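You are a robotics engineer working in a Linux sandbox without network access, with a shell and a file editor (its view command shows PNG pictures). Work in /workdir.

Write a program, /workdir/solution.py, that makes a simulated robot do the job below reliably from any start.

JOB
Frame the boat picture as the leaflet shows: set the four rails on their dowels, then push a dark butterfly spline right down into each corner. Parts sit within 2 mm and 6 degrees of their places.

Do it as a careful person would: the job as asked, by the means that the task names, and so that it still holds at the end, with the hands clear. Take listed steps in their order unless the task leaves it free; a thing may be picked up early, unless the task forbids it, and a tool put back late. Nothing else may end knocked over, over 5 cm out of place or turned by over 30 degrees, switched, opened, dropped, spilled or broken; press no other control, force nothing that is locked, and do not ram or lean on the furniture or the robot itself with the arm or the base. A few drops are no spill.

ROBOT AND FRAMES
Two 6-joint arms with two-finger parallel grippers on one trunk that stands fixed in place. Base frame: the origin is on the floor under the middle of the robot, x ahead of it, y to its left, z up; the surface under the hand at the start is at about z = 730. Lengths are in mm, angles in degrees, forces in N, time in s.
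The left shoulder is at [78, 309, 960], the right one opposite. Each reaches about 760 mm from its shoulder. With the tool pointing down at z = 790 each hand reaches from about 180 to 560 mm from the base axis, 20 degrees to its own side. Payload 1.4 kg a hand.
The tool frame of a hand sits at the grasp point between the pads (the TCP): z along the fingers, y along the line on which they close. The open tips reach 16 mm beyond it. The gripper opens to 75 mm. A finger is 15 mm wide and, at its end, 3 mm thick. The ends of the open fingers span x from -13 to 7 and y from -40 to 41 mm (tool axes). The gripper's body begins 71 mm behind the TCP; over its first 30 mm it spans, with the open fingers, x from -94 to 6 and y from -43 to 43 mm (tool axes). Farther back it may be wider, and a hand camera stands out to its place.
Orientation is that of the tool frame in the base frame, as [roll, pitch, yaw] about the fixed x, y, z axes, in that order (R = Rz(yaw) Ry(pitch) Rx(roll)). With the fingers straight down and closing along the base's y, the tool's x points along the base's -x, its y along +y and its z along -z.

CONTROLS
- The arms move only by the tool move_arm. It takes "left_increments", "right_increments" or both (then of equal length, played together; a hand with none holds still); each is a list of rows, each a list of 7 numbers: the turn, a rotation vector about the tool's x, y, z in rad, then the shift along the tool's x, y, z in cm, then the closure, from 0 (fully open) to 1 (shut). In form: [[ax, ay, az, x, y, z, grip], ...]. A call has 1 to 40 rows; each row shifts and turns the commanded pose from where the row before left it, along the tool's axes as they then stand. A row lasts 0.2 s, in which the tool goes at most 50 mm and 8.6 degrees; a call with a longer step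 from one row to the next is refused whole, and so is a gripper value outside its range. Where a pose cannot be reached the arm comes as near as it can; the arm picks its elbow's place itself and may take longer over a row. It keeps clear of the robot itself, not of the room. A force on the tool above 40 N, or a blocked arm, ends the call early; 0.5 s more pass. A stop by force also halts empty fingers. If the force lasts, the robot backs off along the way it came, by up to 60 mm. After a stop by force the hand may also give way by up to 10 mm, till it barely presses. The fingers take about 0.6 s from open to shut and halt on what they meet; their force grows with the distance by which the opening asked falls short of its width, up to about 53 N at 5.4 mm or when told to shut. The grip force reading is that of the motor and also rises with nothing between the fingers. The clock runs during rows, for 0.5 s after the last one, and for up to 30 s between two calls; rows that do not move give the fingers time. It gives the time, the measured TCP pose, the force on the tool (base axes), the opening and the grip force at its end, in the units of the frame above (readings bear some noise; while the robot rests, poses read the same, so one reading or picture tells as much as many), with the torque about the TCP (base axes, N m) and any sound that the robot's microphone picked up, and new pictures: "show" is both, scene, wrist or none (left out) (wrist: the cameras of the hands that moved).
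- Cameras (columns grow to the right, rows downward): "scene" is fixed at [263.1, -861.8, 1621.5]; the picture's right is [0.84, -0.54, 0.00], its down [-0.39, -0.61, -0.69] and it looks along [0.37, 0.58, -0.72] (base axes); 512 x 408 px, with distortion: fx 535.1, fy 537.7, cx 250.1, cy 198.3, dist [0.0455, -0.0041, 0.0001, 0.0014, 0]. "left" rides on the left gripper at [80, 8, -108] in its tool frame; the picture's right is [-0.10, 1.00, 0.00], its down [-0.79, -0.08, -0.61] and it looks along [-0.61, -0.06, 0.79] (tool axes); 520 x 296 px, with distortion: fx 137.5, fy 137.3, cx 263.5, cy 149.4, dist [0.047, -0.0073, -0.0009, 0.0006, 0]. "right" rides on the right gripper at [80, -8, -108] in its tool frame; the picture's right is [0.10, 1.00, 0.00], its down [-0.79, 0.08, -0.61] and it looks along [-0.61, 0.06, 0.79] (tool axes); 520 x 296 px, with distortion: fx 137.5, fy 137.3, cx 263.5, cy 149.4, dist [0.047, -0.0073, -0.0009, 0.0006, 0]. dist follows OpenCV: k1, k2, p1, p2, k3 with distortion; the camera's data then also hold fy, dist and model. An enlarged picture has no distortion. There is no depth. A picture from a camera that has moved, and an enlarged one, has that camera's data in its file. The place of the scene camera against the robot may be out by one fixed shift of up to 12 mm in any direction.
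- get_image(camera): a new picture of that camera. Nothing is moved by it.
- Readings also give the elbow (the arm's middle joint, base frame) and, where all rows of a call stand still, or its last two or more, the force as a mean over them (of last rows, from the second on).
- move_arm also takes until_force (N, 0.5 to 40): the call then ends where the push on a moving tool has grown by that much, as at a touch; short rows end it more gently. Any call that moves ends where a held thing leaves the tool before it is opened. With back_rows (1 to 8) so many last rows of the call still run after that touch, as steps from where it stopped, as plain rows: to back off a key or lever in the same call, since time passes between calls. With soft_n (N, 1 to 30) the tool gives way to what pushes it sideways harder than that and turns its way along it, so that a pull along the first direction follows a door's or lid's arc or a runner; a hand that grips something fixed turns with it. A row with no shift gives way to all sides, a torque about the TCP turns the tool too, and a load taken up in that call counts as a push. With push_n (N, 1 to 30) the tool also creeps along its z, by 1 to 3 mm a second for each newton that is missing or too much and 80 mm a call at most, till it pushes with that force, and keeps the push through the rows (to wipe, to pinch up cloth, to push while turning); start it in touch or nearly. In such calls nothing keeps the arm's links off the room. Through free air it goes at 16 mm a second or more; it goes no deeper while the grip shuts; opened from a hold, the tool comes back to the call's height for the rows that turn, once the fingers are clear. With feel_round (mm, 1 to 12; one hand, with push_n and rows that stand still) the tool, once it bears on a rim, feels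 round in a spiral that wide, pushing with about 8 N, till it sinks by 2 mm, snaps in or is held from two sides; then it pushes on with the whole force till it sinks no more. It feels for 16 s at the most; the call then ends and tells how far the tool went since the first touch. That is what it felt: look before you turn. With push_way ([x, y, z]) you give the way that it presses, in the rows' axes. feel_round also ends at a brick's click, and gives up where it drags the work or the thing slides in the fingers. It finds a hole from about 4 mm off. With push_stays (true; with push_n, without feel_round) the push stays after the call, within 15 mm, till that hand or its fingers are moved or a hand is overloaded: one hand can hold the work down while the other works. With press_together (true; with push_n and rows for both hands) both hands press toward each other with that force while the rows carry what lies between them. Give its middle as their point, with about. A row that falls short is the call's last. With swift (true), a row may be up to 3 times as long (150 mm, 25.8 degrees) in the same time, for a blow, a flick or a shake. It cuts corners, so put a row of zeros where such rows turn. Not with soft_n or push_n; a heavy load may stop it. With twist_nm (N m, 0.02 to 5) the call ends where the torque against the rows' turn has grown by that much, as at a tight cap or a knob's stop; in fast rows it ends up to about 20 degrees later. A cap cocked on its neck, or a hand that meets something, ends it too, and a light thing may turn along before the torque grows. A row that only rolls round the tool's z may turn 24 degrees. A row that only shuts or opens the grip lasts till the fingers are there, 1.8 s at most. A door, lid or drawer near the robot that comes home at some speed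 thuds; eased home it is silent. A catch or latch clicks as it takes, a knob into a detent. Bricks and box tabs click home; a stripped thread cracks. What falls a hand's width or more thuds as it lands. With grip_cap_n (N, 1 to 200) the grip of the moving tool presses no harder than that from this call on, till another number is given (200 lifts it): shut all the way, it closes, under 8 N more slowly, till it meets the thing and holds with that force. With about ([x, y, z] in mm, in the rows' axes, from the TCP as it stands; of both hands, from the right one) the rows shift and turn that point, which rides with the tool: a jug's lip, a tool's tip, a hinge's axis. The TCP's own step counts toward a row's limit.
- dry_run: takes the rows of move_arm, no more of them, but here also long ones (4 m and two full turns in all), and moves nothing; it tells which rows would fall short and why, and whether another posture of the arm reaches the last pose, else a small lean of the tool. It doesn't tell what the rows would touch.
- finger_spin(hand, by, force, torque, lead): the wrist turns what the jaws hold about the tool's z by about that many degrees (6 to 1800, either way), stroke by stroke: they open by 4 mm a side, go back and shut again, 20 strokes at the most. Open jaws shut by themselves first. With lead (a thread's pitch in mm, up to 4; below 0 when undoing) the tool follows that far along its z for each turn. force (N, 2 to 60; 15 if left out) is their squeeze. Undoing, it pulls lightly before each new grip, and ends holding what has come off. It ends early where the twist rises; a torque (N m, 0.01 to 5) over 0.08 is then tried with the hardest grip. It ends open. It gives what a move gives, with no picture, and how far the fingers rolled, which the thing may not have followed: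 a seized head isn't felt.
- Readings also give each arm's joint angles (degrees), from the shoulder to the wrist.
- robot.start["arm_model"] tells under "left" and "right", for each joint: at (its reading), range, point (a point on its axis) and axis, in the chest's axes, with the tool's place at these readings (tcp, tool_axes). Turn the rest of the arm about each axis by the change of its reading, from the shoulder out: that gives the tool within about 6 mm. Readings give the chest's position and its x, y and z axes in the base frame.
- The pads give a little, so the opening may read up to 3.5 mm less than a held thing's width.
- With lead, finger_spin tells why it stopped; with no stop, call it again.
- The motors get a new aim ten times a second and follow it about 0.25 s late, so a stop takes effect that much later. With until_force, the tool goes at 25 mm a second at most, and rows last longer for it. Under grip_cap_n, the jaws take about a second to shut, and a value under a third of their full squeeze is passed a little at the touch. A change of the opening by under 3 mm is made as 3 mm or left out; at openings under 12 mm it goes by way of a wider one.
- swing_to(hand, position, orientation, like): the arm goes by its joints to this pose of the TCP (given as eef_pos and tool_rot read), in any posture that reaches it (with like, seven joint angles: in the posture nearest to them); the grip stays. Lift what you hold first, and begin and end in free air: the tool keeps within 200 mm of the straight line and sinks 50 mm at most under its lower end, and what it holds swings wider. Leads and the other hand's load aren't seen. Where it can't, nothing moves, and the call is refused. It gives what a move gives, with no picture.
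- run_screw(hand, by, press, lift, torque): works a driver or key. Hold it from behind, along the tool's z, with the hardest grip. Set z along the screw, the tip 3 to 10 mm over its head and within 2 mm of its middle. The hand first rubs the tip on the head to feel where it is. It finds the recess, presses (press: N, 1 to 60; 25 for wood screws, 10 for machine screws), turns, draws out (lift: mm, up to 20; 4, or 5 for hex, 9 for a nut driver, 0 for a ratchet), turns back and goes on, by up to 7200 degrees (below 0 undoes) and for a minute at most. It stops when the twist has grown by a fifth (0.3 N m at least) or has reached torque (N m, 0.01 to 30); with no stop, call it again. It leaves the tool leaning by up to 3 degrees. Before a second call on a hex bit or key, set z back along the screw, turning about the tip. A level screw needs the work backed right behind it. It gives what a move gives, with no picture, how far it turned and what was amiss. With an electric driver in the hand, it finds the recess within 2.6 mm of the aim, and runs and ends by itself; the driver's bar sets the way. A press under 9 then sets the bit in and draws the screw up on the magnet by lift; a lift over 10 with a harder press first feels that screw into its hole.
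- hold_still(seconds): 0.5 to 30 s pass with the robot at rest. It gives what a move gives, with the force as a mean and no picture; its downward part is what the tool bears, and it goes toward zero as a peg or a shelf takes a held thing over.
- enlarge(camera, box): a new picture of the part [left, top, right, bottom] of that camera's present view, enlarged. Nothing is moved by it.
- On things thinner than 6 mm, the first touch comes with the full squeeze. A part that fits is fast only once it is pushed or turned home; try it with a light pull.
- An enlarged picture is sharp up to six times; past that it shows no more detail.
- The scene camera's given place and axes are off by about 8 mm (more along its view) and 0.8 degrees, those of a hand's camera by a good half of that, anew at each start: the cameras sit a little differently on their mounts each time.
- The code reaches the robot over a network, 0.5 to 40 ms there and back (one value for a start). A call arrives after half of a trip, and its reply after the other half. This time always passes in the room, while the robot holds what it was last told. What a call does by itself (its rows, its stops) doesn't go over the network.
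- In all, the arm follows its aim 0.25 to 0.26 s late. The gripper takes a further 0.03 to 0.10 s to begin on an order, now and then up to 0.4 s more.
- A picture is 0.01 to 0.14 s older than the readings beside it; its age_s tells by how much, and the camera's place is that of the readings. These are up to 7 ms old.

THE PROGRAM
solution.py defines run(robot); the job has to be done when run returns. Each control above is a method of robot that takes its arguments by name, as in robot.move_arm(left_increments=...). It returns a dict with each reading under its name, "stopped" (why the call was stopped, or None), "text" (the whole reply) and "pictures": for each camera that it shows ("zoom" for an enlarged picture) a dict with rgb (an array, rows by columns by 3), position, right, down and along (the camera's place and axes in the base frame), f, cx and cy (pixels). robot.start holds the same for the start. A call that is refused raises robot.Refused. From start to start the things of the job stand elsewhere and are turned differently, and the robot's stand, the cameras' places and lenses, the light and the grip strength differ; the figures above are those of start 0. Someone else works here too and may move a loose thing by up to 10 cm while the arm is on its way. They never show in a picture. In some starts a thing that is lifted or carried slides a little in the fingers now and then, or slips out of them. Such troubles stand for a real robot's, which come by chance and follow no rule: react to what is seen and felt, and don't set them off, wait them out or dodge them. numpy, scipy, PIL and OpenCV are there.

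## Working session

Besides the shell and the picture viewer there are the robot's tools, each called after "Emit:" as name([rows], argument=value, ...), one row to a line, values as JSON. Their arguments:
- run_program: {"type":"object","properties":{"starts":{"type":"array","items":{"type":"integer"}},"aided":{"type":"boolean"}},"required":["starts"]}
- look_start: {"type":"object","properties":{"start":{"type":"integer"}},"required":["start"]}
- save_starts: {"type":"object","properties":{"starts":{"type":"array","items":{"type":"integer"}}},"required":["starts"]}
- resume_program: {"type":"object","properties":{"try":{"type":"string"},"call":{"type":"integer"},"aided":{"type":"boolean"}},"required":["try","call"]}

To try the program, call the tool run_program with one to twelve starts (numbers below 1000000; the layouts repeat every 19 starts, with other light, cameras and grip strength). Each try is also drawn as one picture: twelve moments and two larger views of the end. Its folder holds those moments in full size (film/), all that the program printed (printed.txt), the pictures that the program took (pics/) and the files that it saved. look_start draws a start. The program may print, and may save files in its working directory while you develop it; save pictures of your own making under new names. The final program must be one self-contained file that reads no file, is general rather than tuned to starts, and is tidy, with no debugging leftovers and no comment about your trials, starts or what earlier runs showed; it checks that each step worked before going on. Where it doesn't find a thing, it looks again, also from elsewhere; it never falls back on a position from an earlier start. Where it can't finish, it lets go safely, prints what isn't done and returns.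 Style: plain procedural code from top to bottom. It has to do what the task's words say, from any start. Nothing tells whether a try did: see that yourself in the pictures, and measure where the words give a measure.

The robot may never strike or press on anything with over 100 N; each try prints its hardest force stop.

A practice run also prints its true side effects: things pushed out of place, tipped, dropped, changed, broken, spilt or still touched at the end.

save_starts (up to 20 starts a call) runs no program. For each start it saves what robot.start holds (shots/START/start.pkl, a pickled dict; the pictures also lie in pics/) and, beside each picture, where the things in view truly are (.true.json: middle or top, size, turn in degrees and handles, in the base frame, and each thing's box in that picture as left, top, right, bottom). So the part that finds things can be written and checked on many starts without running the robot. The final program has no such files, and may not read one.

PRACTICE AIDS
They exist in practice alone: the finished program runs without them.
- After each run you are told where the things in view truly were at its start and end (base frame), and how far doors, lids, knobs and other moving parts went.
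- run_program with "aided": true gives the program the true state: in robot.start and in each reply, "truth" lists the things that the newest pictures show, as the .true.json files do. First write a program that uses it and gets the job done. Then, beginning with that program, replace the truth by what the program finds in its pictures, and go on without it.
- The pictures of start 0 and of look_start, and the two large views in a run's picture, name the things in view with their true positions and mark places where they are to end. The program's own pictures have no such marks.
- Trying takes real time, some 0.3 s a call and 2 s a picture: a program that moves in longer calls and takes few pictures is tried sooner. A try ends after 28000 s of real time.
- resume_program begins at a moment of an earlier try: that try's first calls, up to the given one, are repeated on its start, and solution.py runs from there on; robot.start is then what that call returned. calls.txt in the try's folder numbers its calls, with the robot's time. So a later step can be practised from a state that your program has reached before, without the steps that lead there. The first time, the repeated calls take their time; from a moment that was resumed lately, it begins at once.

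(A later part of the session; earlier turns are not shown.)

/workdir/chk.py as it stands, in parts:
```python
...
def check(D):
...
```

Emit:
run_program(starts=[424,425,426,427,428,429,430,431,432,433,434,435])

```text
start 424: the program ran to its end; ended at 836 s after 676 calls; force stops 0; side effects: none; picture: runs/056_start424/film.png
truly, at the start (base frame, mm): boat picture middle [579.0, 69.0, 744.0], turned 80.0 degrees; long rail middle [597.0, 433.0, 746.0], turned -1.0 degrees; short rail middle [493.0, 290.0, 746.0], turned -33.0 degrees; butterfly spline middle [463.0, 388.0, 751.0], turned -79.0 degrees; butterfly spline middle [388.0, 238.0, 742.0], turned -92.0 degrees; long rail middle [629.0, -258.0, 746.0], turned 78.0 degrees; short rail middle [544.0, -257.0, 746.0], turned 77.0 degrees; butterfly spline middle [457.0, -143.0, 751.0], turned -170.0 degrees; butterfly spline middle [464.0, -266.0, 751.0], turned -21.0 degrees; left rail board middle [534.0, 370.0, 734.0], turned -89.0 degrees; right rail board middle [537.0, -265.0, 734.0], turned -106.0 degrees
truly, at the end (base frame, mm): boat picture middle [373.0, 36.0, 744.0], turned 97.0 degrees; long rail middle [450.0, 45.0, 751.0], turned 97.0 degrees; short rail middle [361.0, 131.0, 751.0], turned -173.0 degrees; butterfly spline middle [435.0, 137.0, 756.0], turned -37.0 degrees; butterfly spline middle [287.0, 119.0, 756.0], turned -128.0 degrees; long rail middle [296.0, 26.0, 751.0], turned -83.0 degrees; short rail middle [385.0, -59.0, 751.0], turned 7.0 degrees; butterfly spline middle [311.0, -66.0, 756.0], turned -37.0 degrees; butterfly spline middle [458.0, -47.0, 756.0], turned -128.0 degrees; left rail board middle [534.0, 370.0, 734.0],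 turned -89.0 degrees; right rail board middle [537.0, -265.0, 734.0], turned -106.0 degrees
The picture is framed.

start 425: the program ran to its end; ended at 825 s after 671 calls; force stops 0; side effects: none; picture: runs/056_start425/film.png
truly, at the start (base frame, mm): boat picture middle [501.0, 116.0, 744.0], turned -165.0 degrees; long rail middle [604.0, 444.0, 746.0], turned 82.0 degrees; short rail middle [534.0, 393.0, 746.0], turned -77.0 degrees; butterfly spline middle [455.0, 410.0, 751.0], turned -70.0 degrees; butterfly spline middle [455.0, 315.0, 751.0], turned -141.0 degrees; long rail middle [628.0, -190.0, 746.0], turned 90.0 degrees; short rail middle [558.0, -202.0, 746.0], turned -82.0 degrees; butterfly spline middle [409.0, -91.0, 736.0], turned -93.0 degrees; butterfly spline middle [479.0, -185.0, 751.0], turned 179.0 degrees; right rail board middle [548.0, -190.0, 734.0], turned -90.0 degrees; left rail board middle [528.0, 402.0, 734.0], turned -80.0 degrees
truly, at the end (base frame, mm): boat picture middle [379.0, 36.0, 744.0], turned -177.0 degrees; long rail middle [374.0, 113.0, 751.0], turned -177.0 degrees; short rail middle [475.0, 41.0, 751.0], turned 94.0 degrees; butterfly spline middle [467.0, 115.0, 756.0], turned -41.0 degrees; butterfly spline middle [281.0, 104.0, 756.0], turned -131.0 degrees; long rail middle [384.0, -41.0, 751.0], turned 3.0 degrees; short rail middle [283.0, 30.0, 751.0], turned -87.0 degrees; butterfly spline middle [477.0, -33.0, 756.0], turned -132.0 degrees; butterfly spline middle [290.0, -44.0, 756.0], turned -41.0 degrees; left rail board middle [528.0, 402.0, 734.0], turned -80.0 degrees; right rail board middle [547.0, -190.0, 734.0], turned -90.0 degrees
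The picture is framed.

start 426: the program ran to its end; ended at 822 s after 719 calls; force stops 0; side effects: none; picture: runs/056_start426/film.png
truly, at the start (base frame, mm): boat picture middle [622.0, 4.0, 744.0], turned -38.0 degrees; long rail middle [615.0, 299.0, 746.0], turned -103.0 degrees; short rail middle [532.0, 329.0, 746.0], turned 89.0 degrees; butterfly spline middle [473.0, 353.0, 751.0], turned -93.0 degrees; butterfly spline middle [423.0, 255.0, 751.0], turned 4.0 degrees; long rail middle [602.0, -362.0, 746.0], turned 60.0 degrees; short rail middle [512.0, -288.0, 746.0], turned 90.0 degrees; butterfly spline middle [425.0, -251.0, 751.0], turned -146.0 degrees; butterfly spline middle [431.0, -351.0, 751.0], turned -111.0 degrees; left rail board middle [537.0, 317.0, 734.0], turned -103.0 degrees; right rail board middle [507.0, -298.0, 734.0], turned -93.0 degrees
truly, at the end (base frame, mm): boat picture middle [387.0, 37.0, 744.0], turned -84.0 degrees; long rail middle [464.0, 45.0, 751.0], turned 96.0 degrees; short rail middle [377.0, 132.0, 751.0], turned -174.0 degrees; butterfly spline middle [451.0, 137.0, 756.0], turned -39.0 degrees; butterfly spline middle [303.0, 122.0, 756.0], turned 51.0 degrees; long rail middle [311.0, 29.0, 751.0], turned -84.0 degrees; short rail middle [398.0, -59.0, 751.0], turned 7.0 degrees; butterfly spline middle [323.0, -63.0, 756.0], turned -38.0 degrees; butterfly spline middle [471.0, -47.0, 756.0], turned -129.0 degrees; right rail board middle [507.0, -298.0, 734.0], turned -93.0 degrees; left rail board middle [537.0, 317.0, 734.0], turned -103.0 degrees
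The picture is framed.

start 427: the program ran to its end; ended at 885 s after 727 calls; force stops 0; side effects: none; picture: runs/056_start427/film.png
truly, at the start (base frame, mm): boat picture middle [610.0, 62.0, 744.0], turned -5.0 degrees; long rail middle [620.0, 342.0, 746.0], turned -84.0 degrees; short rail middle [547.0, 325.0, 746.0], turned -81.0 degrees; butterfly spline middle [473.0, 328.0, 751.0], turned -26.0 degrees; butterfly spline middle [412.0, 205.0, 736.0], turned -92.0 degrees; long rail middle [611.0, -311.0, 746.0], turned -79.0 degrees; short rail middle [506.0, -314.0, 746.0], turned 98.0 degrees; butterfly spline middle [429.0, -147.0, 751.0], turned -142.0 degrees; butterfly spline middle [445.0, -300.0, 751.0], turned -21.0 degrees; left rail board middle [541.0, 334.0, 734.0], turned -84.0 degrees; right rail board middle [521.0, -263.0, 734.0], turned -92.0 degrees
truly, at the end (base frame, mm): boat picture middle [382.0, 17.0, 744.0], turned 8.0 degrees; long rail middle [371.0, 93.0, 751.0], turned -172.0 degrees; short rail middle [478.0, 30.0, 751.0], turned 98.0 degrees; butterfly spline middle [280.0, 78.0, 756.0], turned -127.0 degrees; butterfly spline middle [464.0, 102.0, 756.0], turned -37.0 degrees; long rail middle [393.0, -59.0, 751.0], turned 8.0 degrees; short rail middle [287.0, 4.0, 751.0], turned -82.0 degrees; butterfly spline middle [300.0, -69.0, 756.0], turned -37.0 degrees; butterfly spline middle [485.0, -44.0, 756.0], turned -127.0 degrees; left rail board middle [541.0, 334.0, 734.0], turned -84.0 degrees; right rail board middle [521.0, -263.0, 734.0], turned -92.0 degrees
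The picture is framed.

start 428: the program ran to its end; ended at 959 s after 942 calls; force stops 0; side effects: none; picture: runs/056_start428/film.png
truly, at the start (base frame, mm): boat picture middle [533.0, 29.0, 744.0], turned 154.0 degrees; long rail middle [669.0, 407.0, 746.0], turned 51.0 degrees; short rail middle [554.0, 322.0, 746.0], turned -86.0 degrees; butterfly spline middle [460.0, 413.0, 751.0], turned 161.0 degrees; butterfly spline middle [472.0, 286.0, 751.0], turned -36.0 degrees; long rail middle [655.0, -287.0, 746.0], turned -70.0 degrees; short rail middle [547.0, -247.0, 746.0], turned 93.0 degrees; butterfly spline middle [412.0, -140.0, 741.0], turned 84.0 degrees; butterfly spline middle [472.0, -277.0, 751.0], turned -5.0 degrees; left rail board middle [548.0, 332.0, 734.0], turned -89.0 degrees; right rail board middle [542.0, -257.0, 734.0], turned -90.0 degrees
truly, at the end (base frame, mm): boat picture middle [382.0, 20.0, 744.0], turned -166.0 degrees; long rail middle [364.0, 95.0, 751.0], turned -167.0 degrees; short rail middle [476.0, 42.0, 751.0], turned 104.0 degrees; butterfly spline middle [274.0, 71.0, 756.0], turned 59.0 degrees; butterfly spline middle [455.0, 113.0, 756.0], turned -31.0 degrees; long rail middle [401.0, -55.0, 751.0], turned 13.0 degrees; short rail middle [289.0, -2.0, 751.0], turned -76.0 degrees; butterfly spline middle [491.0, -30.0, 756.0], turned -121.0 degrees; butterfly spline middle [310.0, -74.0, 756.0], turned -31.0 degrees; left rail board middle [548.0, 332.0, 734.0], turned -89.0 degrees; right rail board middle [542.0, -257.0, 734.0], turned -90.0 degrees
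The picture is framed.

start 429: the program ran to its end; ended at 1006 s after 854 calls; force stops 0; side effects: none; picture: runs/056_start429/film.png
truly, at the start (base frame, mm): boat picture middle [630.0, 65.0, 744.0], turned 17.0 degrees; long rail middle [668.0, 417.0, 745.0], turned -64.0 degrees; short rail middle [535.0, 384.0, 746.0], turned -96.0 degrees; butterfly spline middle [464.0, 464.0, 751.0], turned 63.0 degrees; butterfly spline middle [445.0, 296.0, 751.0], turned 15.0 degrees; long rail middle [615.0, -239.0, 746.0], turned 77.0 degrees; short rail middle [531.0, -260.0, 746.0], turned 71.0 degrees; butterfly spline middle [416.0, -68.0, 741.0], turned -111.0 degrees; butterfly spline middle [464.0, -226.0, 751.0], turned -18.0 degrees; right rail board middle [537.0, -222.0, 734.0], turned -103.0 degrees; left rail board middle [531.0, 394.0, 734.0], turned -99.0 degrees
truly, at the end (base frame, mm): boat picture middle [377.0, 23.0, 744.0], turned 9.0 degrees; long rail middle [365.0, 99.0, 751.0], turned -171.0 degrees; short rail middle [472.0, 37.0, 751.0], turned 99.0 degrees; butterfly spline middle [274.0, 82.0, 756.0], turned 54.0 degrees; butterfly spline middle [457.0, 110.0, 756.0], turned 144.0 degrees; long rail middle [388.0, -53.0, 751.0], turned 9.0 degrees; short rail middle [282.0, 8.0, 751.0], turned -82.0 degrees; butterfly spline middle [480.0, -36.0, 756.0], turned -127.0 degrees; butterfly spline middle [296.0, -65.0, 756.0], turned -35.0 degrees; left rail board middle [531.0, 394.0, 734.0], turned -99.0 degrees; right rail board middle [537.0, -222.0, 734.0], turned -103.0 degrees
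The picture is framed.

start 430: the program ran to its end; ended at 1139 s after 889 calls; force stops 0; side effects: none; picture: runs/056_start430/film.png
truly, at the start (base frame, mm): boat picture middle [612.0, -2.0, 744.0], turned -161.0 degrees; long rail middle [656.0, 335.0, 746.0], turned -90.0 degrees; short rail middle [581.0, 325.0, 746.0], turned -87.0 degrees; butterfly spline middle [511.0, 411.0, 751.0], turned -176.0 degrees; butterfly spline middle [467.0, 297.0, 751.0], turned 81.0 degrees; long rail middle [656.0, -278.0, 746.0], turned 89.0 degrees; short rail middle [575.0, -237.0, 746.0], turned 101.0 degrees; butterfly spline middle [382.0, -104.0, 742.0], turned 34.0 degrees; butterfly spline middle [410.0, -297.0, 742.0], turned -13.0 degrees; left rail board middle [576.0, 335.0, 734.0], turned -90.0 degrees; right rail board middle [576.0, -277.0, 734.0], turned -91.0 degrees
truly, at the end (base frame, mm): boat picture middle [371.0, 32.0, 744.0], turned -172.0 degrees; long rail middle [360.0, 108.0, 751.0], turned -171.0 degrees; short rail middle [466.0, 46.0, 751.0], turned 98.0 degrees; butterfly spline middle [268.0, 91.0, 756.0], turned -126.0 degrees; butterfly spline middle [452.0, 119.0, 756.0], turned 143.0 degrees; long rail middle [382.0, -45.0, 751.0], turned 8.0 degrees; short rail middle [276.0, 18.0, 751.0], turned -82.0 degrees; butterfly spline middle [473.0, -28.0, 756.0], turned 53.0 degrees; butterfly spline middle [290.0, -55.0, 756.0], turned -37.0 degrees; left rail board middle [576.0, 335.0, 734.0], turned -90.0 degrees; right rail board middle [575.0, -277.0, 734.0], turned -91.0 degrees
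The picture is framed.

start 431: the program ran to its end; ended at 923 s after 777 calls; force stops 0; side effects: none; picture: runs/056_start431/film.png
truly, at the start (base frame, mm): boat picture middle [563.0, 27.0, 744.0], turned 10.0 degrees; long rail middle [663.0, 367.0, 745.0], turned -23.0 degrees; short rail middle [538.0, 322.0, 746.0], turned -76.0 degrees; butterfly spline middle [428.0, 327.0, 751.0], turned -164.0 degrees; butterfly spline middle [455.0, 194.0, 751.0], turned -49.0 degrees; long rail middle [617.0, -268.0, 746.0], turned 77.0 degrees; short rail middle [546.0, -241.0, 746.0], turned 80.0 degrees; butterfly spline middle [460.0, -133.0, 751.0], turned 9.0 degrees; butterfly spline middle [466.0, -253.0, 751.0], turned -18.0 degrees; left rail board middle [531.0, 331.0, 734.0], turned -79.0 degrees; right rail board middle [539.0, -250.0, 734.0], turned -103.0 degrees
truly, at the end (base frame, mm): boat picture middle [379.0, 16.0, 744.0], turned 7.0 degrees; long rail middle [370.0, 93.0, 751.0], turned -174.0 degrees; short rail middle [475.0, 27.0, 751.0], turned 97.0 degrees; butterfly spline middle [278.0, 80.0, 756.0], turned -128.0 degrees; butterfly spline middle [463.0, 99.0, 756.0], turned -38.0 degrees; long rail middle [388.0, -60.0, 751.0], turned 6.0 degrees; short rail middle [284.0, 5.0, 751.0], turned -83.0 degrees; butterfly spline middle [296.0, -68.0, 756.0], turned 141.0 degrees; butterfly spline middle [481.0, -47.0, 756.0], turned -129.0 degrees; left rail board middle [531.0, 331.0, 734.0], turned -79.0 degrees; right rail board middle [539.0, -250.0, 734.0], turned -103.0 degrees
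The picture is framed.

start 432: the program ran to its end; ended at 1090 s after 888 calls; force stops 0; side effects: none; picture: runs/056_start432/film.png
truly, at the start (base frame, mm): boat picture middle [623.0, 67.0, 744.0], turned -163.0 degrees; long rail middle [659.0, 377.0, 746.0], turned -82.0 degrees; short rail middle [549.0, 347.0, 746.0], turned -93.0 degrees; butterfly spline middle [477.0, 337.0, 751.0], turned 140.0 degrees; butterfly spline middle [446.0, 250.0, 751.0], turned -98.0 degrees; long rail middle [625.0, -296.0, 746.0], turned 119.0 degrees; short rail middle [525.0, -248.0, 746.0], turned 93.0 degrees; butterfly spline middle [427.0, -180.0, 751.0], turned 97.0 degrees; butterfly spline middle [450.0, -278.0, 751.0], turned -5.0 degrees; right rail board middle [520.0, -258.0, 734.0], turned -90.0 degrees; left rail board middle [545.0, 358.0, 734.0], turned -96.0 degrees
truly, at the end (base frame, mm): boat picture middle [382.0, 33.0, 744.0], turned -86.0 degrees; long rail middle [459.0, 38.0, 751.0], turned 94.0 degrees; short rail middle [375.0, 129.0, 751.0], turned -177.0 degrees; butterfly spline middle [450.0, 130.0, 756.0], turned 139.0 degrees; butterfly spline middle [302.0, 122.0, 756.0], turned 49.0 degrees; long rail middle [304.0, 28.0, 751.0], turned -86.0 degrees; short rail middle [388.0, -63.0, 751.0], turned 4.0 degrees; butterfly spline middle [314.0, -65.0, 756.0], turned 139.0 degrees; butterfly spline middle [462.0, -55.0, 756.0], turned -131.0 degrees; left rail board middle [544.0, 358.0, 734.0], turned -96.0 degrees; right rail board middle [520.0, -258.0, 734.0], turned -90.0 degrees
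A long rail slipped out of the left hand.
A long rail slipped out of the left hand.
The picture is framed.

start 433: the program ran to its end; ended at 934 s after 800 calls; force stops 0; side effects: none; picture: runs/056_start433/film.png
truly, at the start (base frame, mm): boat picture middle [634.0, -48.0, 744.0], turned 35.0 degrees; long rail middle [641.0, 323.0, 746.0], turned -69.0 degrees; short rail middle [575.0, 287.0, 746.0], turned -66.0 degrees; butterfly spline middle [467.0, 367.0, 751.0], turned -121.0 degrees; butterfly spline middle [477.0, 227.0, 751.0], turned 51.0 degrees; long rail middle [642.0, -378.0, 746.0], turned 81.0 degrees; short rail middle [570.0, -356.0, 746.0], turned 84.0 degrees; butterfly spline middle [417.0, -200.0, 742.0], turned 175.0 degrees; butterfly spline middle [345.0, -322.0, 742.0], turned -104.0 degrees; left rail board middle [566.0, 294.0, 734.0], turned -69.0 degrees; right rail board middle [563.0, -365.0, 734.0], turned -99.0 degrees
truly, at the end (base frame, mm): boat picture middle [393.0, 28.0, 744.0], turned 107.0 degrees; long rail middle [467.0, 51.0, 751.0], turned 108.0 degrees; short rail middle [364.0, 120.0, 751.0], turned -163.0 degrees; butterfly spline middle [294.0, 95.0, 756.0], turned -117.0 degrees; butterfly spline middle [435.0, 138.0, 756.0], turned 153.0 degrees; long rail middle [319.0, 5.0, 751.0], turned -73.0 degrees; short rail middle [422.0, -64.0, 751.0], turned 17.0 degrees; butterfly spline middle [350.0, -83.0, 756.0], turned 153.0 degrees; butterfly spline middle [492.0, -38.0, 756.0], turned -118.0 degrees; right rail board middle [563.0, -365.0, 734.0], turned -99.0 degrees; left rail board middle [564.0, 298.0, 734.0], turned -70.0 degrees
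The picture is framed.

start 434: the program ran to its end; ended at 1179 s after 1030 calls; force stops 0; side effects: none; picture: runs/056_start434/film.png
truly, at the start (base frame, mm): boat picture middle [625.0, 35.0, 744.0], turned -16.0 degrees; long rail middle [648.0, 341.0, 746.0], turned 76.0 degrees; short rail middle [587.0, 305.0, 746.0], turned -96.0 degrees; butterfly spline middle [451.0, 399.0, 741.0], turned -88.0 degrees; butterfly spline middle [483.0, 241.0, 751.0], turned 77.0 degrees; long rail middle [678.0, -290.0, 746.0], turned 90.0 degrees; short rail middle [554.0, -227.0, 746.0], turned -19.0 degrees; butterfly spline middle [372.0, -156.0, 742.0], turned 86.0 degrees; butterfly spline middle [528.0, -310.0, 751.0], turned -5.0 degrees; right rail board middle [598.0, -290.0, 734.0], turned -90.0 degrees
truly, at the end (base frame, mm): boat picture middle [369.0, -14.0, 744.0], turned -1.0 degrees; long rail middle [371.0, 63.0, 751.0], turned 179.0 degrees; short rail middle [273.0, -12.0, 751.0], turned -91.0 degrees; butterfly spline middle [278.0, 63.0, 756.0], turned -136.0 degrees; butterfly spline middle [464.0, 58.0, 756.0], turned 134.0 degrees; long rail middle [367.0, -91.0, 751.0], turned -1.0 degrees; short rail middle [465.0, -16.0, 751.0], turned 89.0 degrees; butterfly spline middle [461.0, -89.0, 756.0], turned 44.0 degrees; butterfly spline middle [274.0, -86.0, 756.0], turned -46.0 degrees; left rail board middle [583.0, 315.0, 734.0], turned -99.0 degrees; right rail board middle [598.0, -290.0, 734.0], turned -90.0 degrees
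A long rail slipped out of the right hand.
The picture is framed.

start 435: the program ran to its end; ended at 950 s after 788 calls; force stops 0; side effects: none; picture: runs/056_start435/film.png
truly, at the start (base frame, mm): boat picture middle [552.0, 92.0, 744.0], turned -150.0 degrees; long rail middle [628.0, 429.0, 746.0], turned -77.0 degrees; short rail middle [557.0, 402.0, 746.0], turned -74.0 degrees; butterfly spline middle [477.0, 414.0, 751.0], turned -67.0 degrees; butterfly spline middle [418.0, 248.0, 742.0], turned -178.0 degrees; long rail middle [625.0, -188.0, 746.0], turned 91.0 degrees; short rail middle [552.0, -238.0, 746.0], turned -77.0 degrees; butterfly spline middle [435.0, -176.0, 751.0], turned 26.0 degrees; butterfly spline middle [475.0, -211.0, 751.0], turned -4.0 degrees; left rail board middle [550.0, 411.0, 734.0], turned -77.0 degrees; right rail board middle [545.0, -190.0, 734.0], turned -89.0 degrees
truly, at the end (base frame, mm): boat picture middle [379.0, 30.0, 744.0], turned -170.0 degrees; long rail middle [366.0, 106.0, 751.0], turned -170.0 degrees; short rail middle [474.0, 46.0, 751.0], turned 100.0 degrees; butterfly spline middle [458.0, 118.0, 756.0], turned -35.0 degrees; butterfly spline middle [275.0, 87.0, 756.0], turned -125.0 degrees; long rail middle [392.0, -46.0, 751.0], turned 9.0 degrees; short rail middle [284.0, 14.0, 751.0], turned -80.0 degrees; butterfly spline middle [300.0, -58.0, 756.0], turned 144.0 degrees; butterfly spline middle [484.0, -27.0, 756.0], turned 54.0 degrees; left rail board middle [550.0, 411.0, 734.0], turned -77.0 degrees; right rail board middle [545.0, -190.0, 734.0], turned -89.0 degrees
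A short rail slipped out of the right hand.
The picture is framed.
```

```bash
cd /workdir; cat chk.py; ls runs/056_start424
```

```text
import numpy as np,sys
import sol as S
D={
398:"378 -34 -94|301 -28 -94,455 -39 86|385 62 176,371 -129 -4|459 54 -49,311 64 -139,445 -131 -139,297 -121 -50",
399:"371 -15 170|384 61 170,358 -91 -9|276 1 -100,466 -31 80|292 74 -145,476 42 126,267 -72 125,450 -103 -145",
401:"378 54 -84|455 62 96,301 47 -84|369 150 -174,387 -41 6|443 154 -40,295 140 -130,313 -45 -39,461 -30 -130",
402:"371 47 -117|302 82 -117,440 11 63|414 132 153,327 -39 -27|347 163 -162,479 95 -72,262 -3 -73,395 -70 18",
403:"376 32 98|452 43 98,299 21 -82|362 127 -172,389 -63 8|436 134 -37,289 114 -127,315 -70 -37,462 -49 53",
404:"390 -25 -105|315 -5 -105,464 -44 75|414 68 165,365 -117 -15|342 85 -150,485 46 120,295 -96 120,437 -133 -150",
405:"366 26 86|289 31 -94,443 21 86|372 122 176,360 -70 -3|298 124 -139,446 114 -48,286 -62 -49,434 -71 -139",
406:"380 38 -174|372 115 -174,388 -39 6|475 47 96,284 28 -84|465 120 -39,280 103 -129,480 -27 -129,294 -45 -38",
407:"392 41 -80|468 54 100,316 29 -80|375 136 -171,408 -53 10|449 145 -32,302 121 55,335 -63 -37,480 -38 -126",
408:"383 -9 18|359 64 -162,407 -83 18|475 21 108,292 -40 -71|449 90 154,271 31 -117,318 -109 154,495 -51 -116",
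409:"384 27 -172|373 103 -172,394 -50 8|479 40 98,288 13 -82|282 88 53,466 113 -37,486 -33 -127,301 -60 -37",
410:"379 33 6|370 110 -174,388 -43 6|474 44 96,283 23 -84|278 96 52,463 117 141,480 -30 51,295 -50 -38"}
def check(D):
  for k,s in D.items():
    g=[[list(map(float,p.split())) for p in grp.split(',')] for grp in s.split('|')]
    best=None
    for dyaw in np.arange(-.5,.51,.1):
        P=S.pose(S.rz(g[0][0][2]+dyaw),(*g[0][0][:2],0));d=[];a=[]
        for kind,parts in zip(S.KINDS,g[1:]):
            for x,y,w in parts:
                T=min((P@t for t in S.SLOTS[kind]),key=lambda T:np.hypot(T[0,3]-x,T[1,3]-y))
                d.append(np.hypot(T[0,3]-x,T[1,3]-y));a.append(abs((w-S.bearing(T[:,0])+90)%180-90))
        if best is None or max(d)<best[0]:best=(max(d),max(a))
    print(k,'worst %.1f mm %.1f deg'%best)
if __name__=='__main__': check(D)
calls.txt
film
film.png
pics
printed.txt
solution.py
```

View /workdir/runs/056_start432/film.png

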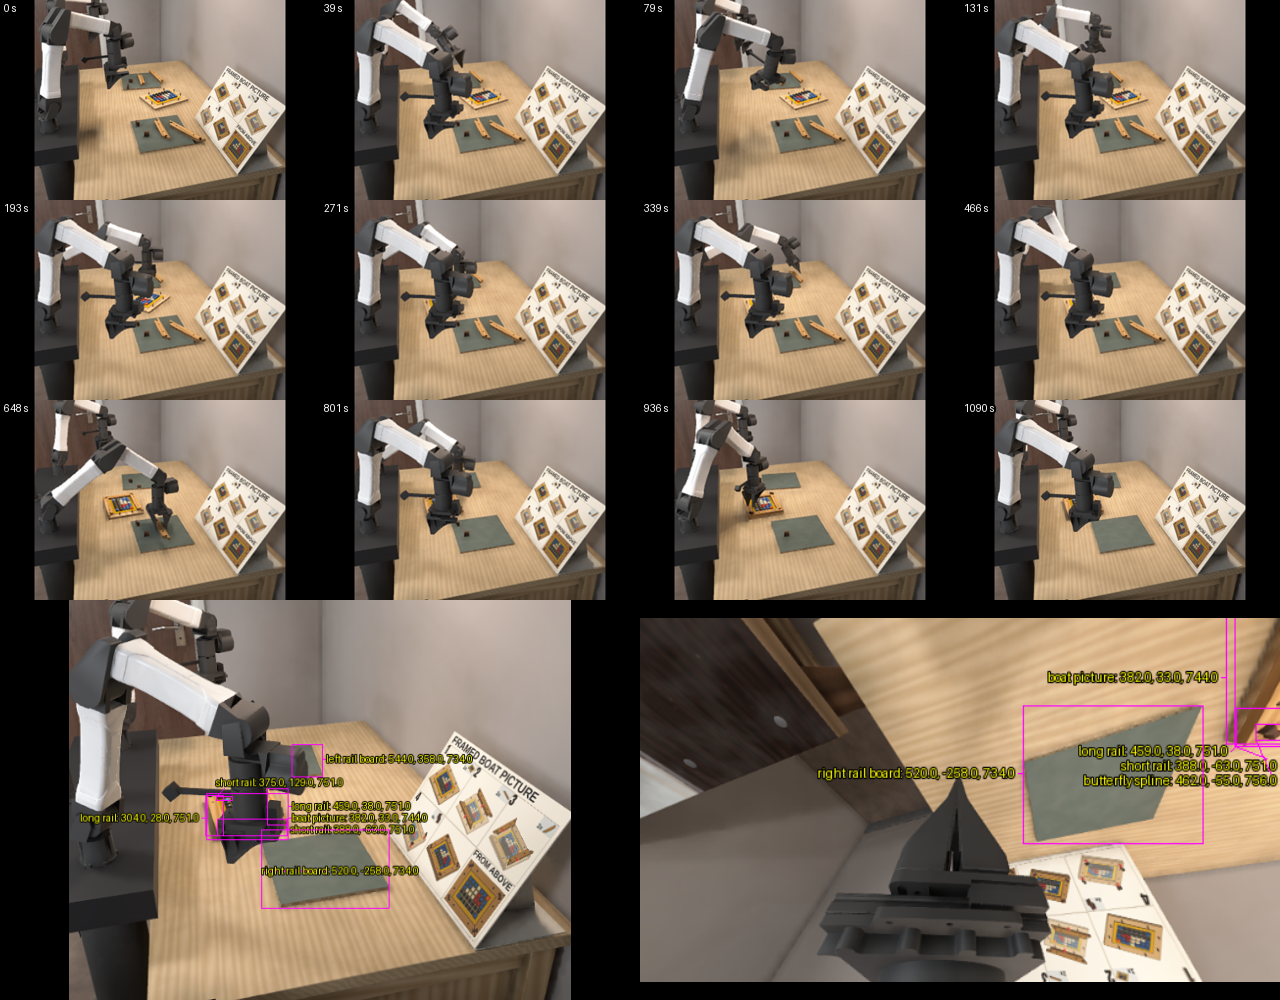

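```bash
cd /workdir; cat > c56.py <<'E'
from chk import check
check({
424:"373 36 97|450 45 97,296 26 -83|361 131 -173,385 -59 7|435 137 -37,287 119 -128,311 -66 -37,458 -47 -128",
425:"379 36 -177|374 113 -177,384 -41 3|475 41 94,283 30 -87|467 115 -41,281 104 -131,477 -33 -132,290 -44 -41",
426:"387 37 -84|464 45 96,311 29 -84|377 132 -174,398 -59 7|451 137 -39,303 122 51,323 -63 -38,471 -47 -129",
427:"382 17 8|371 93 -172,393 -59 8|478 30 98,287 4 -82|280 78 -127,464 102 -37,300 -69 -37,485 -44 -127",
428:"382 20 -166|364 95 -167,401 -55 13|476 42 104,289 -2 -76|274 71 59,455 113 -31,491 -30 -121,310 -74 -31",
429:"377 23 9|365 99 -171,388 -53 9|472 37 99,282 8 -82|274 82 54,457 110 144,480 -36 -127,296 -65 -35",
430:"371 32 -172|360 108 -171,382 -45 8|466 46 98,276 18 -82|268 91 -126,452 119 143,473 -28 53,290 -55 -37",
431:"379 16 7|370 93 -174,388 -60 6|475 27 97,284 5 -83|278 80 -128,463 99 -38,296 -68 141,481 -47 -129",
432:"382 33 -86|459 38 94,304 28 -86|375 129 -177,388 -63 4|450 130 139,302 122 49,314 -65 139,462 -55 -131",
433:"393 28 107|467 51 108,319 5 -73|364 120 -163,422 -64 17|294 95 -117,435 138 153,350 -83 153,492 -38 -118",
434:"369 -14 -1|371 63 179,367 -91 -1|273 -12 -91,465 -16 89|278 63 -136,464 58 134,461 -89 44,274 -86 -46",
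435:"379 30 -170|366 106 -170,392 -46 9|474 46 100,284 14 -80|458 118 -35,275 87 -125,300 -58 144,484 -27 54"})
E
python c56.py; ls runs/056_start432/pics | tail -5
```

```text
424 worst 0.9 mm 0.8 deg
425 worst 1.0 mm 0.6 deg
426 worst 0.8 mm 0.8 deg
427 worst 0.9 mm 0.3 deg
428 worst 1.1 mm 0.7 deg
429 worst 0.8 mm 1.2 deg
430 worst 0.9 mm 0.7 deg
431 worst 1.2 mm 0.6 deg
432 worst 1.2 mm 0.7 deg
433 worst 1.1 mm 0.5 deg
434 worst 1.2 mm 0.2 deg
435 worst 0.8 mm 0.8 deg
939_zoom.png
941_zoom.json
941_zoom.png
942_zoom.json
942_zoom.png
```

```bash
cd /workdir; cat src/c_cam.py src/d_shapes.py | grep -v '#dev$'
```

```text
# ---------------------------------------------------------------- pictures and edge fitting

ANY, DARK, YELLOW = 0, 1, 2      # kinds of edge: any contrast, dark inside, yellow inside

# Corners of a finger in the tool frame, with y counted outward from its pad.
FINGER_OUTLINE = np.array([(-49.1, 1.8, -35), (-10.4, -0.3, 11.8), (3.6, 0.1, 16), (4.5, 2.9, 16),
                           (5.1, 7.6, -12.6), (5.5, 23.9, -52)])
FINGER_HULL = np.vstack([FINGER_OUTLINE, [(5.5, 0, -64), (5.5, 27, -64), (-70, 0, -64), (-10.4, 3, 11.8)]])
PALM_HULL = np.array([(x, y, z) for x in (7, -94) for y in (-52, 52) for z in (-57, -75)], float)


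def camera_pose(picture):
    return pose(np.array([picture["right"], picture["down"], picture["along"]]).T, picture["position"])


def finger(points, sign, width):
    return (points + (0, width / 2, 0)) * (1, sign, 1)


def pixels(view, points):
    """Pixels of points that are given in the camera's frame."""
    return points[:, :2] / np.maximum(points[:, 2:], 1) * view.f + view.centre


def project(view, points):
    return pixels(view, apply(inv(view.T), points))


def cast(view, pixel, z):
    """Where the ray through a pixel meets the level z."""
    ray = view.T[:3, :3] @ np.r_[(pixel - view.centre) / view.f, 1]
    return view.T[:3, 3] + ray * (z - view.T[2, 3]) / min(ray[2], -1e-3)


def fill_hull(mask, points, value=1):
    corners = cv2.convexHull(np.round(np.clip(points, -5000, 5000) * 8).astype(np.int32))
    cv2.fillConvexPoly(mask, corners, value, shift=3)


def snap(hand, points):
    """An enlarged picture from a hand's camera that holds the given points."""
    raw = W.robot.start["pictures"][hand]
    height, width = raw["rgb"].shape[:2]
    seen = apply(inv(tool_pose(hand) @ W.mount[hand]), points)
    slant = seen[:, :2] / np.maximum(seen[:, 2:], 10)
    slant *= 1 + 0.04 * np.minimum((slant ** 2).sum(1, keepdims=True), 2)
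    spots = np.clip(slant * raw["f"] + (raw["cx"], raw["cy"]), 0, (width, height))
    size = np.array([width, height]) * np.clip((np.ptp(spots, axis=0) / (width, height)).max(), 1 / 6, 0.8)
    corner = np.clip((spots.min(0) + spots.max(0) - size) / 2, 0, (width, height) - size)
    box = [int(round(v)) for v in (*corner, *(corner + size))]
    picture = call("enlarge", camera=hand, box=box)["pictures"]["zoom"]
    view = SimpleNamespace(hand=hand, rgb=picture["rgb"], f=picture["f"], width=opening(hand),
                           centre=np.array([picture["cx"], picture["cy"]]) - 0.5,
                           light=(picture["rgb"].astype(np.float32) / 255) ** 2.2,
                           read=read_pose(hand), joints=read_joints(hand), tool=tool_pose(hand))
    view.T = view.tool @ W.mount[hand]
    view.covered = np.zeros(view.rgb.shape[:2], np.uint8)
    for hull in (finger(FINGER_HULL, 1, view.width), finger(FINGER_HULL, -1, view.width), PALM_HULL):
        fill_hull(view.covered, pixels(view, apply(inv(W.mount[hand]), hull)))
    view.covered = cv2.dilate(view.covered, np.ones((7, 7), np.uint8))
    return view


def line(a, b, spacing, kind=ANY, trim=1.0):
    """Edge samples from a to b: rows of point, direction and kind."""
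    a, b = np.array(a, float), np.array(b, float)
    length = np.linalg.norm(b - a)
    count = max(1, round((length - 2 * trim) / spacing))
    along = trim + (np.arange(count) + 0.5) / count * (length - 2 * trim)
    way = (b - a) / length
    return np.c_[a + along[:, None] * way, np.tile(way, (count, 1)), np.full(count, kind)]


def ring(polygon, z, spacing, kind=ANY, trim=1.0):
    return np.vstack([line((*a, z), (*b, z), spacing, kind, trim)
                      for a, b in zip(polygon, np.roll(polygon, -1, 0))])


def arc(centre, radius, z, angles, kind):
    c, s, zero = np.cos(angles), np.sin(angles), 0 * angles
    return np.c_[centre[0] + radius * c, centre[1] + radius * s, zero + z, -s, c, zero, zero + kind]


def rectangle(a, b, centre=(0, 0)):
    return np.array([(-a, -b), (a, -b), (a, b), (-a, b)], float) + centre


def prism_corners(polygon, low, high):
    return np.array([(*corner, z) for z in (low, high) for corner in polygon])


def hidden(points, eye, polygon, low, high):
    """Which points an upright prism hides from the eye."""
    def cross(a, b):
        return a[..., 0] * b[..., 1] - a[..., 1] * b[..., 0]

    ray = eye - points
    rise = np.where(abs(ray[:, 2]) < 1e-6, 1e-6, ray[:, 2])
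    ta, tb = (low + 0.05 - points[:, 2]) / rise, (high - 0.05 - points[:, 2]) / rise
    t0 = np.maximum(np.minimum(ta, tb), 0.6 / np.linalg.norm(ray, axis=1))
    t1 = np.minimum(np.maximum(ta, tb), 1)
    u = polygon[None] - (points[:, :2] + t0[:, None] * ray[:, :2])[:, None]
    v = np.roll(u, -1, 1)
    e = ((t1 - t0)[:, None] * ray[:, :2])[:, None]
    crosses = (cross(e, u) * cross(e, v) < 0) & (cross(u, v) * cross(u - e, v - e) < 0)
    spans = ((u[..., 1] > 0) != (v[..., 1] > 0)) & (cross(u, v) * (v[..., 1] - u[..., 1]) > 0)
    return (t1 > t0) & (crosses.any(1) | (spans.sum(1) % 2 == 1))


def in_sight(samples, eye, blockers):
    """The samples that none of the blockers, each a pose and a prism, hides from the eye."""
    for place, prism in blockers:
        samples = samples[~hidden(apply(inv(place), samples[:, :3]), apply(inv(place), eye), *prism)]
    return samples


def find_edges(view, in_camera, samples, reach):
    """Search across each sample for its edge. Gives the samples in sight and, for each,
    the edge's pixel, the edge's normal and a weight that is zero where none was found."""
    height, width = view.covered.shape
    seen = apply(in_camera, samples[:, :3])
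    at = pixels(view, seen)
    whole = np.clip(at, 0, (width - 1, height - 1)).astype(int)
    keep = (seen[:, 2] > 20) & (at > 3).all(1) & (at < (width - 4, height - 4)).all(1)
    keep &= view.covered[whole[:, 1], whole[:, 0]] == 0
    samples, at = samples[keep], at[keep]
    if not len(samples):
        return samples, at, at, np.zeros(0)
    way = pixels(view, apply(in_camera, samples[:, :3] + 0.1 * samples[:, 3:6])) - at
    way /= np.linalg.norm(way, axis=1, keepdims=True) + 1e-9
    normal = np.c_[-way[:, 1], way[:, 0]]
    across = np.arange(-int(reach) - 3, int(reach) + 3.1, 0.5)
    profile = 0
    for k in (-1, 0, 1):
        grid = ((at + k * way)[:, None] + across[None, :, None] * normal[:, None]).astype(np.float32)
        profile += cv2.remap(view.light, grid, None, cv2.INTER_LINEAR, borderMode=cv2.BORDER_REPLICATE) / 3

    def slope(values):
        d = 2 * gaussian_filter1d(values, 1.4, axis=1, order=1, mode="nearest")
        kind = samples[:, 6:7]
        return np.where(kind == DARK, d.mean(2),
                        np.where(kind == YELLOW, d[..., 2], np.sqrt((d * d).mean(2))))

    sharp, strength = slope(profile), slope(np.sqrt(profile ** (1 / 2.2) * 255 + 4))
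    peak = np.zeros(sharp.shape, bool)
    peak[:, 1:-1] = (sharp[:, 1:-1] >= sharp[:, :-2]) & (sharp[:, 1:-1] > sharp[:, 2:])
    merit = np.sqrt(np.maximum(strength, 0)) * np.exp(-(across / reach) ** 2)
    merit *= peak & (abs(across) <= reach) & (strength > 0.08)
    i, j = np.arange(len(samples)), np.clip(merit.argmax(1), 1, len(across) - 2)
    a, b, c = sharp[i, j - 1], sharp[i, j], sharp[i, j + 1]
    shift = across[j] + 0.25 * (a - c) / np.minimum(a - 2 * b + c, -1e-6)
    weight = np.where(merit.max(1) > 0, np.minimum(strength[i, j] / 0.5, 1), 0)
    return samples, at + normal * shift[:, None], normal, weight


def fit(views, edges, T, reach, spread=(20, 20, 20, 10, 10, 10), blockers=()):
    """Move the pose T until a shape's edges lie on those in the views.

    edges(view, eye, coarse) gives the shape's edges that show from an eye in its own frame;
    reach is how far off T may be, in mm; spread says how far the pose may stray from T
    along and about its own axes; blockers are prisms in front, with their poses.
    """
    expected = T
    prior = np.diag(1 / np.r_[spread[:3], np.radians(spread[3:])] ** 2)
    scales = [view.f / np.linalg.norm(view.T[:3, 3] - T[:3, 3]) for view in views]
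    reaches = [reach]
    while reaches[-1] * max(scales) > 2:
        reaches.append(reaches[-1] * 0.7)
    for reach in [reach] + reaches + [0]:
        matches = []
        for view, scale in zip(views, scales):
            eye = apply(inv(T), view.T[:3, 3])
            samples = in_sight(edges(view, eye, reach > 2.5), eye,
                               [(inv(T) @ place, prism) for place, prism in blockers])
            search = max(2.0, reach * scale)
            matches.append((view, search, *find_edges(view, inv(view.T) @ T, samples, search)))
        for step in range(4):
            normal_matrix, pull = prior.copy(), -prior @ to_vector(inv(expected) @ T)
            hits = total = 0
            for view, search, samples, found, normal, weight in matches:
                in_camera = inv(view.T) @ T
                seen = apply(in_camera, samples[:, :3])
                miss = ((found - pixels(view, seen)) * normal).sum(1)
                gradient = np.c_[normal, -(normal * seen[:, :2]).sum(1) / seen[:, 2]] * view.f / seen[:, 2:]
                gradient = gradient @ in_camera[:3, :3]
                J = np.c_[gradient, np.cross(samples[:, :3], gradient)]
                scatter = max(0.5, search * 0.5 * 0.7 ** step)
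                trust = weight / (1 + (miss / scatter) ** 2) ** 2 / max(1, scatter) ** 2
                normal_matrix += J.T @ (J * trust[:, None])
                pull += J.T @ (miss * trust)
                hits += ((abs(miss) < 1) & (weight > 0)).sum()
                total += len(miss)
            T = T @ from_vector(np.linalg.solve(normal_matrix, pull))
    return SimpleNamespace(T=T, score=hits / max(total, 20), hits=hits, certainty=normal_matrix)


def top_down(view, image, z, corner, shape, cell):
    """An image of the view laid onto the level z: rows go along y, columns along x."""
    lens = np.array([[view.f, 0, view.centre[0]], [0, view.f, view.centre[1]], [0, 0, 1]])
    plane = np.array([[cell, 0, corner[0]], [0, cell, corner[1]], [0, 0, z], [0, 0, 1]])
    in_camera = inv(view.T)[:3] @ plane
    laid = cv2.warpPerspective(image, lens @ in_camera, shape[::-1],
                               flags=cv2.INTER_LINEAR | cv2.WARP_INVERSE_MAP)
    rows, columns = np.ogrid[:shape[0], :shape[1]]
    laid[in_camera[2, 0] * columns + in_camera[2, 1] * rows + in_camera[2, 2] < 20] = 0
    return laid


# ---------------------------------------------------------------- shapes

# The picture's frame lies in the middle of its base's top, with x along the long sides.
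BASE, BASE_THICKNESS, BASE_HEIGHT = (110, 91), 11, 13
MAT, MAT_FOOT, MAT_TOP = (82, 63.2), 1.0, 2.2
KEY_PITCH, KEY_TOP, KEY_BLOCK = 19.24, 12.85, (66.5, 47.5)
DOWEL_RADIUS, DOWEL_TOP = 2.95, 14.5
DOWELS = np.array([(sx * x, sy * y) for x, y in ((52, 77), (96, 33)) for sx in (1, -1) for sy in (1, -1)], float)
BOARD_HALF, BOARD_HEIGHT = 123, 9

MAT_EDGES = ring(rectangle(*MAT), MAT_TOP, 3, YELLOW)
BASE_EDGES = np.vstack([ring(rectangle(*BASE), z, 4) for z in (0, -BASE_THICKNESS)])
KEY_EDGES = np.vstack([ring(rectangle(6.52, 6.94, (i * KEY_PITCH, j * KEY_PITCH)), KEY_TOP, 4, trim=2)
                       for i in range(-3, 4) for j in range(-2, 3)])


def dowel_edges(centre, eye):
    facing = math.atan2(eye[1] - centre[1], eye[0] - centre[0])
    a, b = (centre + DOWEL_RADIUS * np.array([math.cos(t), math.sin(t)])
            for t in (facing + math.pi / 2, facing - math.pi / 2))
    fan, top = np.linspace(-0.8, 0.8, 5), DOWEL_TOP - 1.9
    return np.vstack([line((*a, 0), (*a, top), 2, DARK), line((*b, top), (*b, 0), 2, DARK),
                      arc(centre, DOWEL_RADIUS, 0, facing + fan, DARK)])


def mat_edges(eye):
    """The outline of the yellow mat, which runs along its foot where its side shows."""
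    samples = MAT_EDGES.copy()
    samples[np.cross(samples[:, 3:6], eye - samples[:, :3])[:, 2] < 0, 2] = MAT_FOOT
    return samples


def picture_edges(view, eye, coarse):
    """The edges of the picture and of the tops of the rails that sit on it."""
    details = [] if coarse else [BASE_EDGES, KEY_EDGES, *(dowel_edges(centre, eye) for centre in DOWELS)]
    samples, tops = np.vstack([mat_edges(eye), *details]), []
    for kind, index in W.seated:
        if kind in RAILS:
            slot, top = SLOTS[kind][index], all_edges(kind)
            top = top[(top[:, 2] == 7) & ((abs(top[:, 1]) < 13.9) | (np.arange(len(top)) % 2 == 0))]
            tops.append(np.c_[apply(slot, top[:, :3]), top[:, 3:6] @ slot[:3, :3].T, top[:, 6]])
            outward = apply(inv(slot), samples[:, :3])[:, 1]
            samples[outward > -14.5, 6] = ANY
            samples = samples[outward < 13]
    solids = [(pose(), (rectangle(*BASE), -BASE_THICKNESS, 0)), (pose(), (rectangle(64, 45), 0, KEY_TOP - 0.5))]
    solids += blocking((kind, SLOTS[kind][index]) for kind, index in W.seated)
    return in_sight(np.vstack([samples, *tops]), eye, solids)


def finger_edges(view, eye, coarse):
    samples = []
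    for sign in (1, -1):
        corners = finger(FINGER_OUTLINE, sign, view.width)
        for a, b, count in zip(corners, corners[1:], (20, 6, 6, 14, 20)):
            length = np.linalg.norm(a - b)
            samples.append(line(*((a, b) if sign < 0 else (b, a)), 0.8 * length / count, DARK, 0.1 * length))
    return np.vstack(samples)


def rail_outline(length):
    """A rail from above: mitred ends with a dovetail notch each, the long outer side at +y."""
    end = np.array([(-28.44, -14), (-20.08, -5.62), (-30.05, 0.12), (-20.18, 10), (-14.45, 0.02), (-0.5, 14)])
    end += (length / 2, 0)
    return np.vstack([end, end[::-1] * (-1, 1)])


def bow_tie(length, end, waist):
    return np.array([(length, -end), (length, end), (0, waist), (-length, end), (-length, -end), (0, -waist)], float)


RAILS, KINDS = ("long", "short"), ("long", "short", "spline")
NAMES = {"long": "long rail", "short": "short rail", "spline": "spline"}
HALF_SIZE = {"long": np.array([109.5, 14, 7]), "short": np.array([90.5, 14, 7]), "spline": np.array([11, 6.5, 12])}
HOLE_AT = {"long": 52, "short": 33}
SPLINE_BODY, SPLINE_FACE = bow_tie(11, 6.5, 3.5), bow_tie(9.8, 4.94, 2.27)
SPLINE_CORNERS = np.vstack([prism_corners(SPLINE_BODY, -10, 10), prism_corners(SPLINE_FACE, -12, 12)])
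PRISMS = {"long": [(rail_outline(220), -7, 7)], "short": [(rail_outline(182), -7, 7)],
          "spline": [(SPLINE_BODY * 0.995, -10, 10), (SPLINE_FACE, -12, 12)]}

# Where the parts belong, in the picture's frame.
SLOTS = {"long": [pose(rz(a), rz(a) @ (0, 77, 7)) for a in (0, 180)],
         "short": [pose(rz(a), rz(a) @ (0, 96, 7)) for a in (90, 270)],
         "spline": [pose(rz(-45 * sx * sy), (93 * sx, 74 * sy, 12)) for sx in (1, -1) for sy in (1, -1)]}


@functools.cache
def all_edges(kind):
    if kind == "spline":
        rings = [ring(polygon, sign * z, 0.9, trim=0.7)
                 for polygon, z in ((SPLINE_BODY, 10), (SPLINE_FACE, 12)) for sign in (1, -1)]
        return np.vstack(rings + [line((*corner, -10), (*corner, 10), 0.9, trim=0.5) for corner in SPLINE_BODY])
    outline = PRISMS[kind][0][0]
    holes = np.vstack([arc((sign * HOLE_AT[kind], 0), 3.4, 7, np.arange(20) * math.pi / 10, DARK) for sign in (1, -1)])
    return np.vstack([ring(outline, 7, 2), ring(outline, -7, 3), holes, holes * (-1, 1, -1, -1, 1, -1, 1)]
                     + [line((*corner, -7), (*corner, 7), 3) for corner in outline])


def blocking(parts):
    return [(T, prism) for kind, T in parts for prism in PRISMS[kind]]


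def edges_of(kind):
    return lambda view, eye, coarse: in_sight(all_edges(kind), eye, blocking([(kind, pose())]))


EDGES = {kind: edges_of(kind) for kind in PRISMS}


def corners_of(kind, T):
    return apply(T, SPLINE_CORNERS) if kind == "spline" else box_corners(kind, T)


def box_corners(kind, T, margin=0):
    x, y, z = HALF_SIZE[kind] + margin
    return apply(T, prism_corners(rectangle(x, y), -z, z))
```

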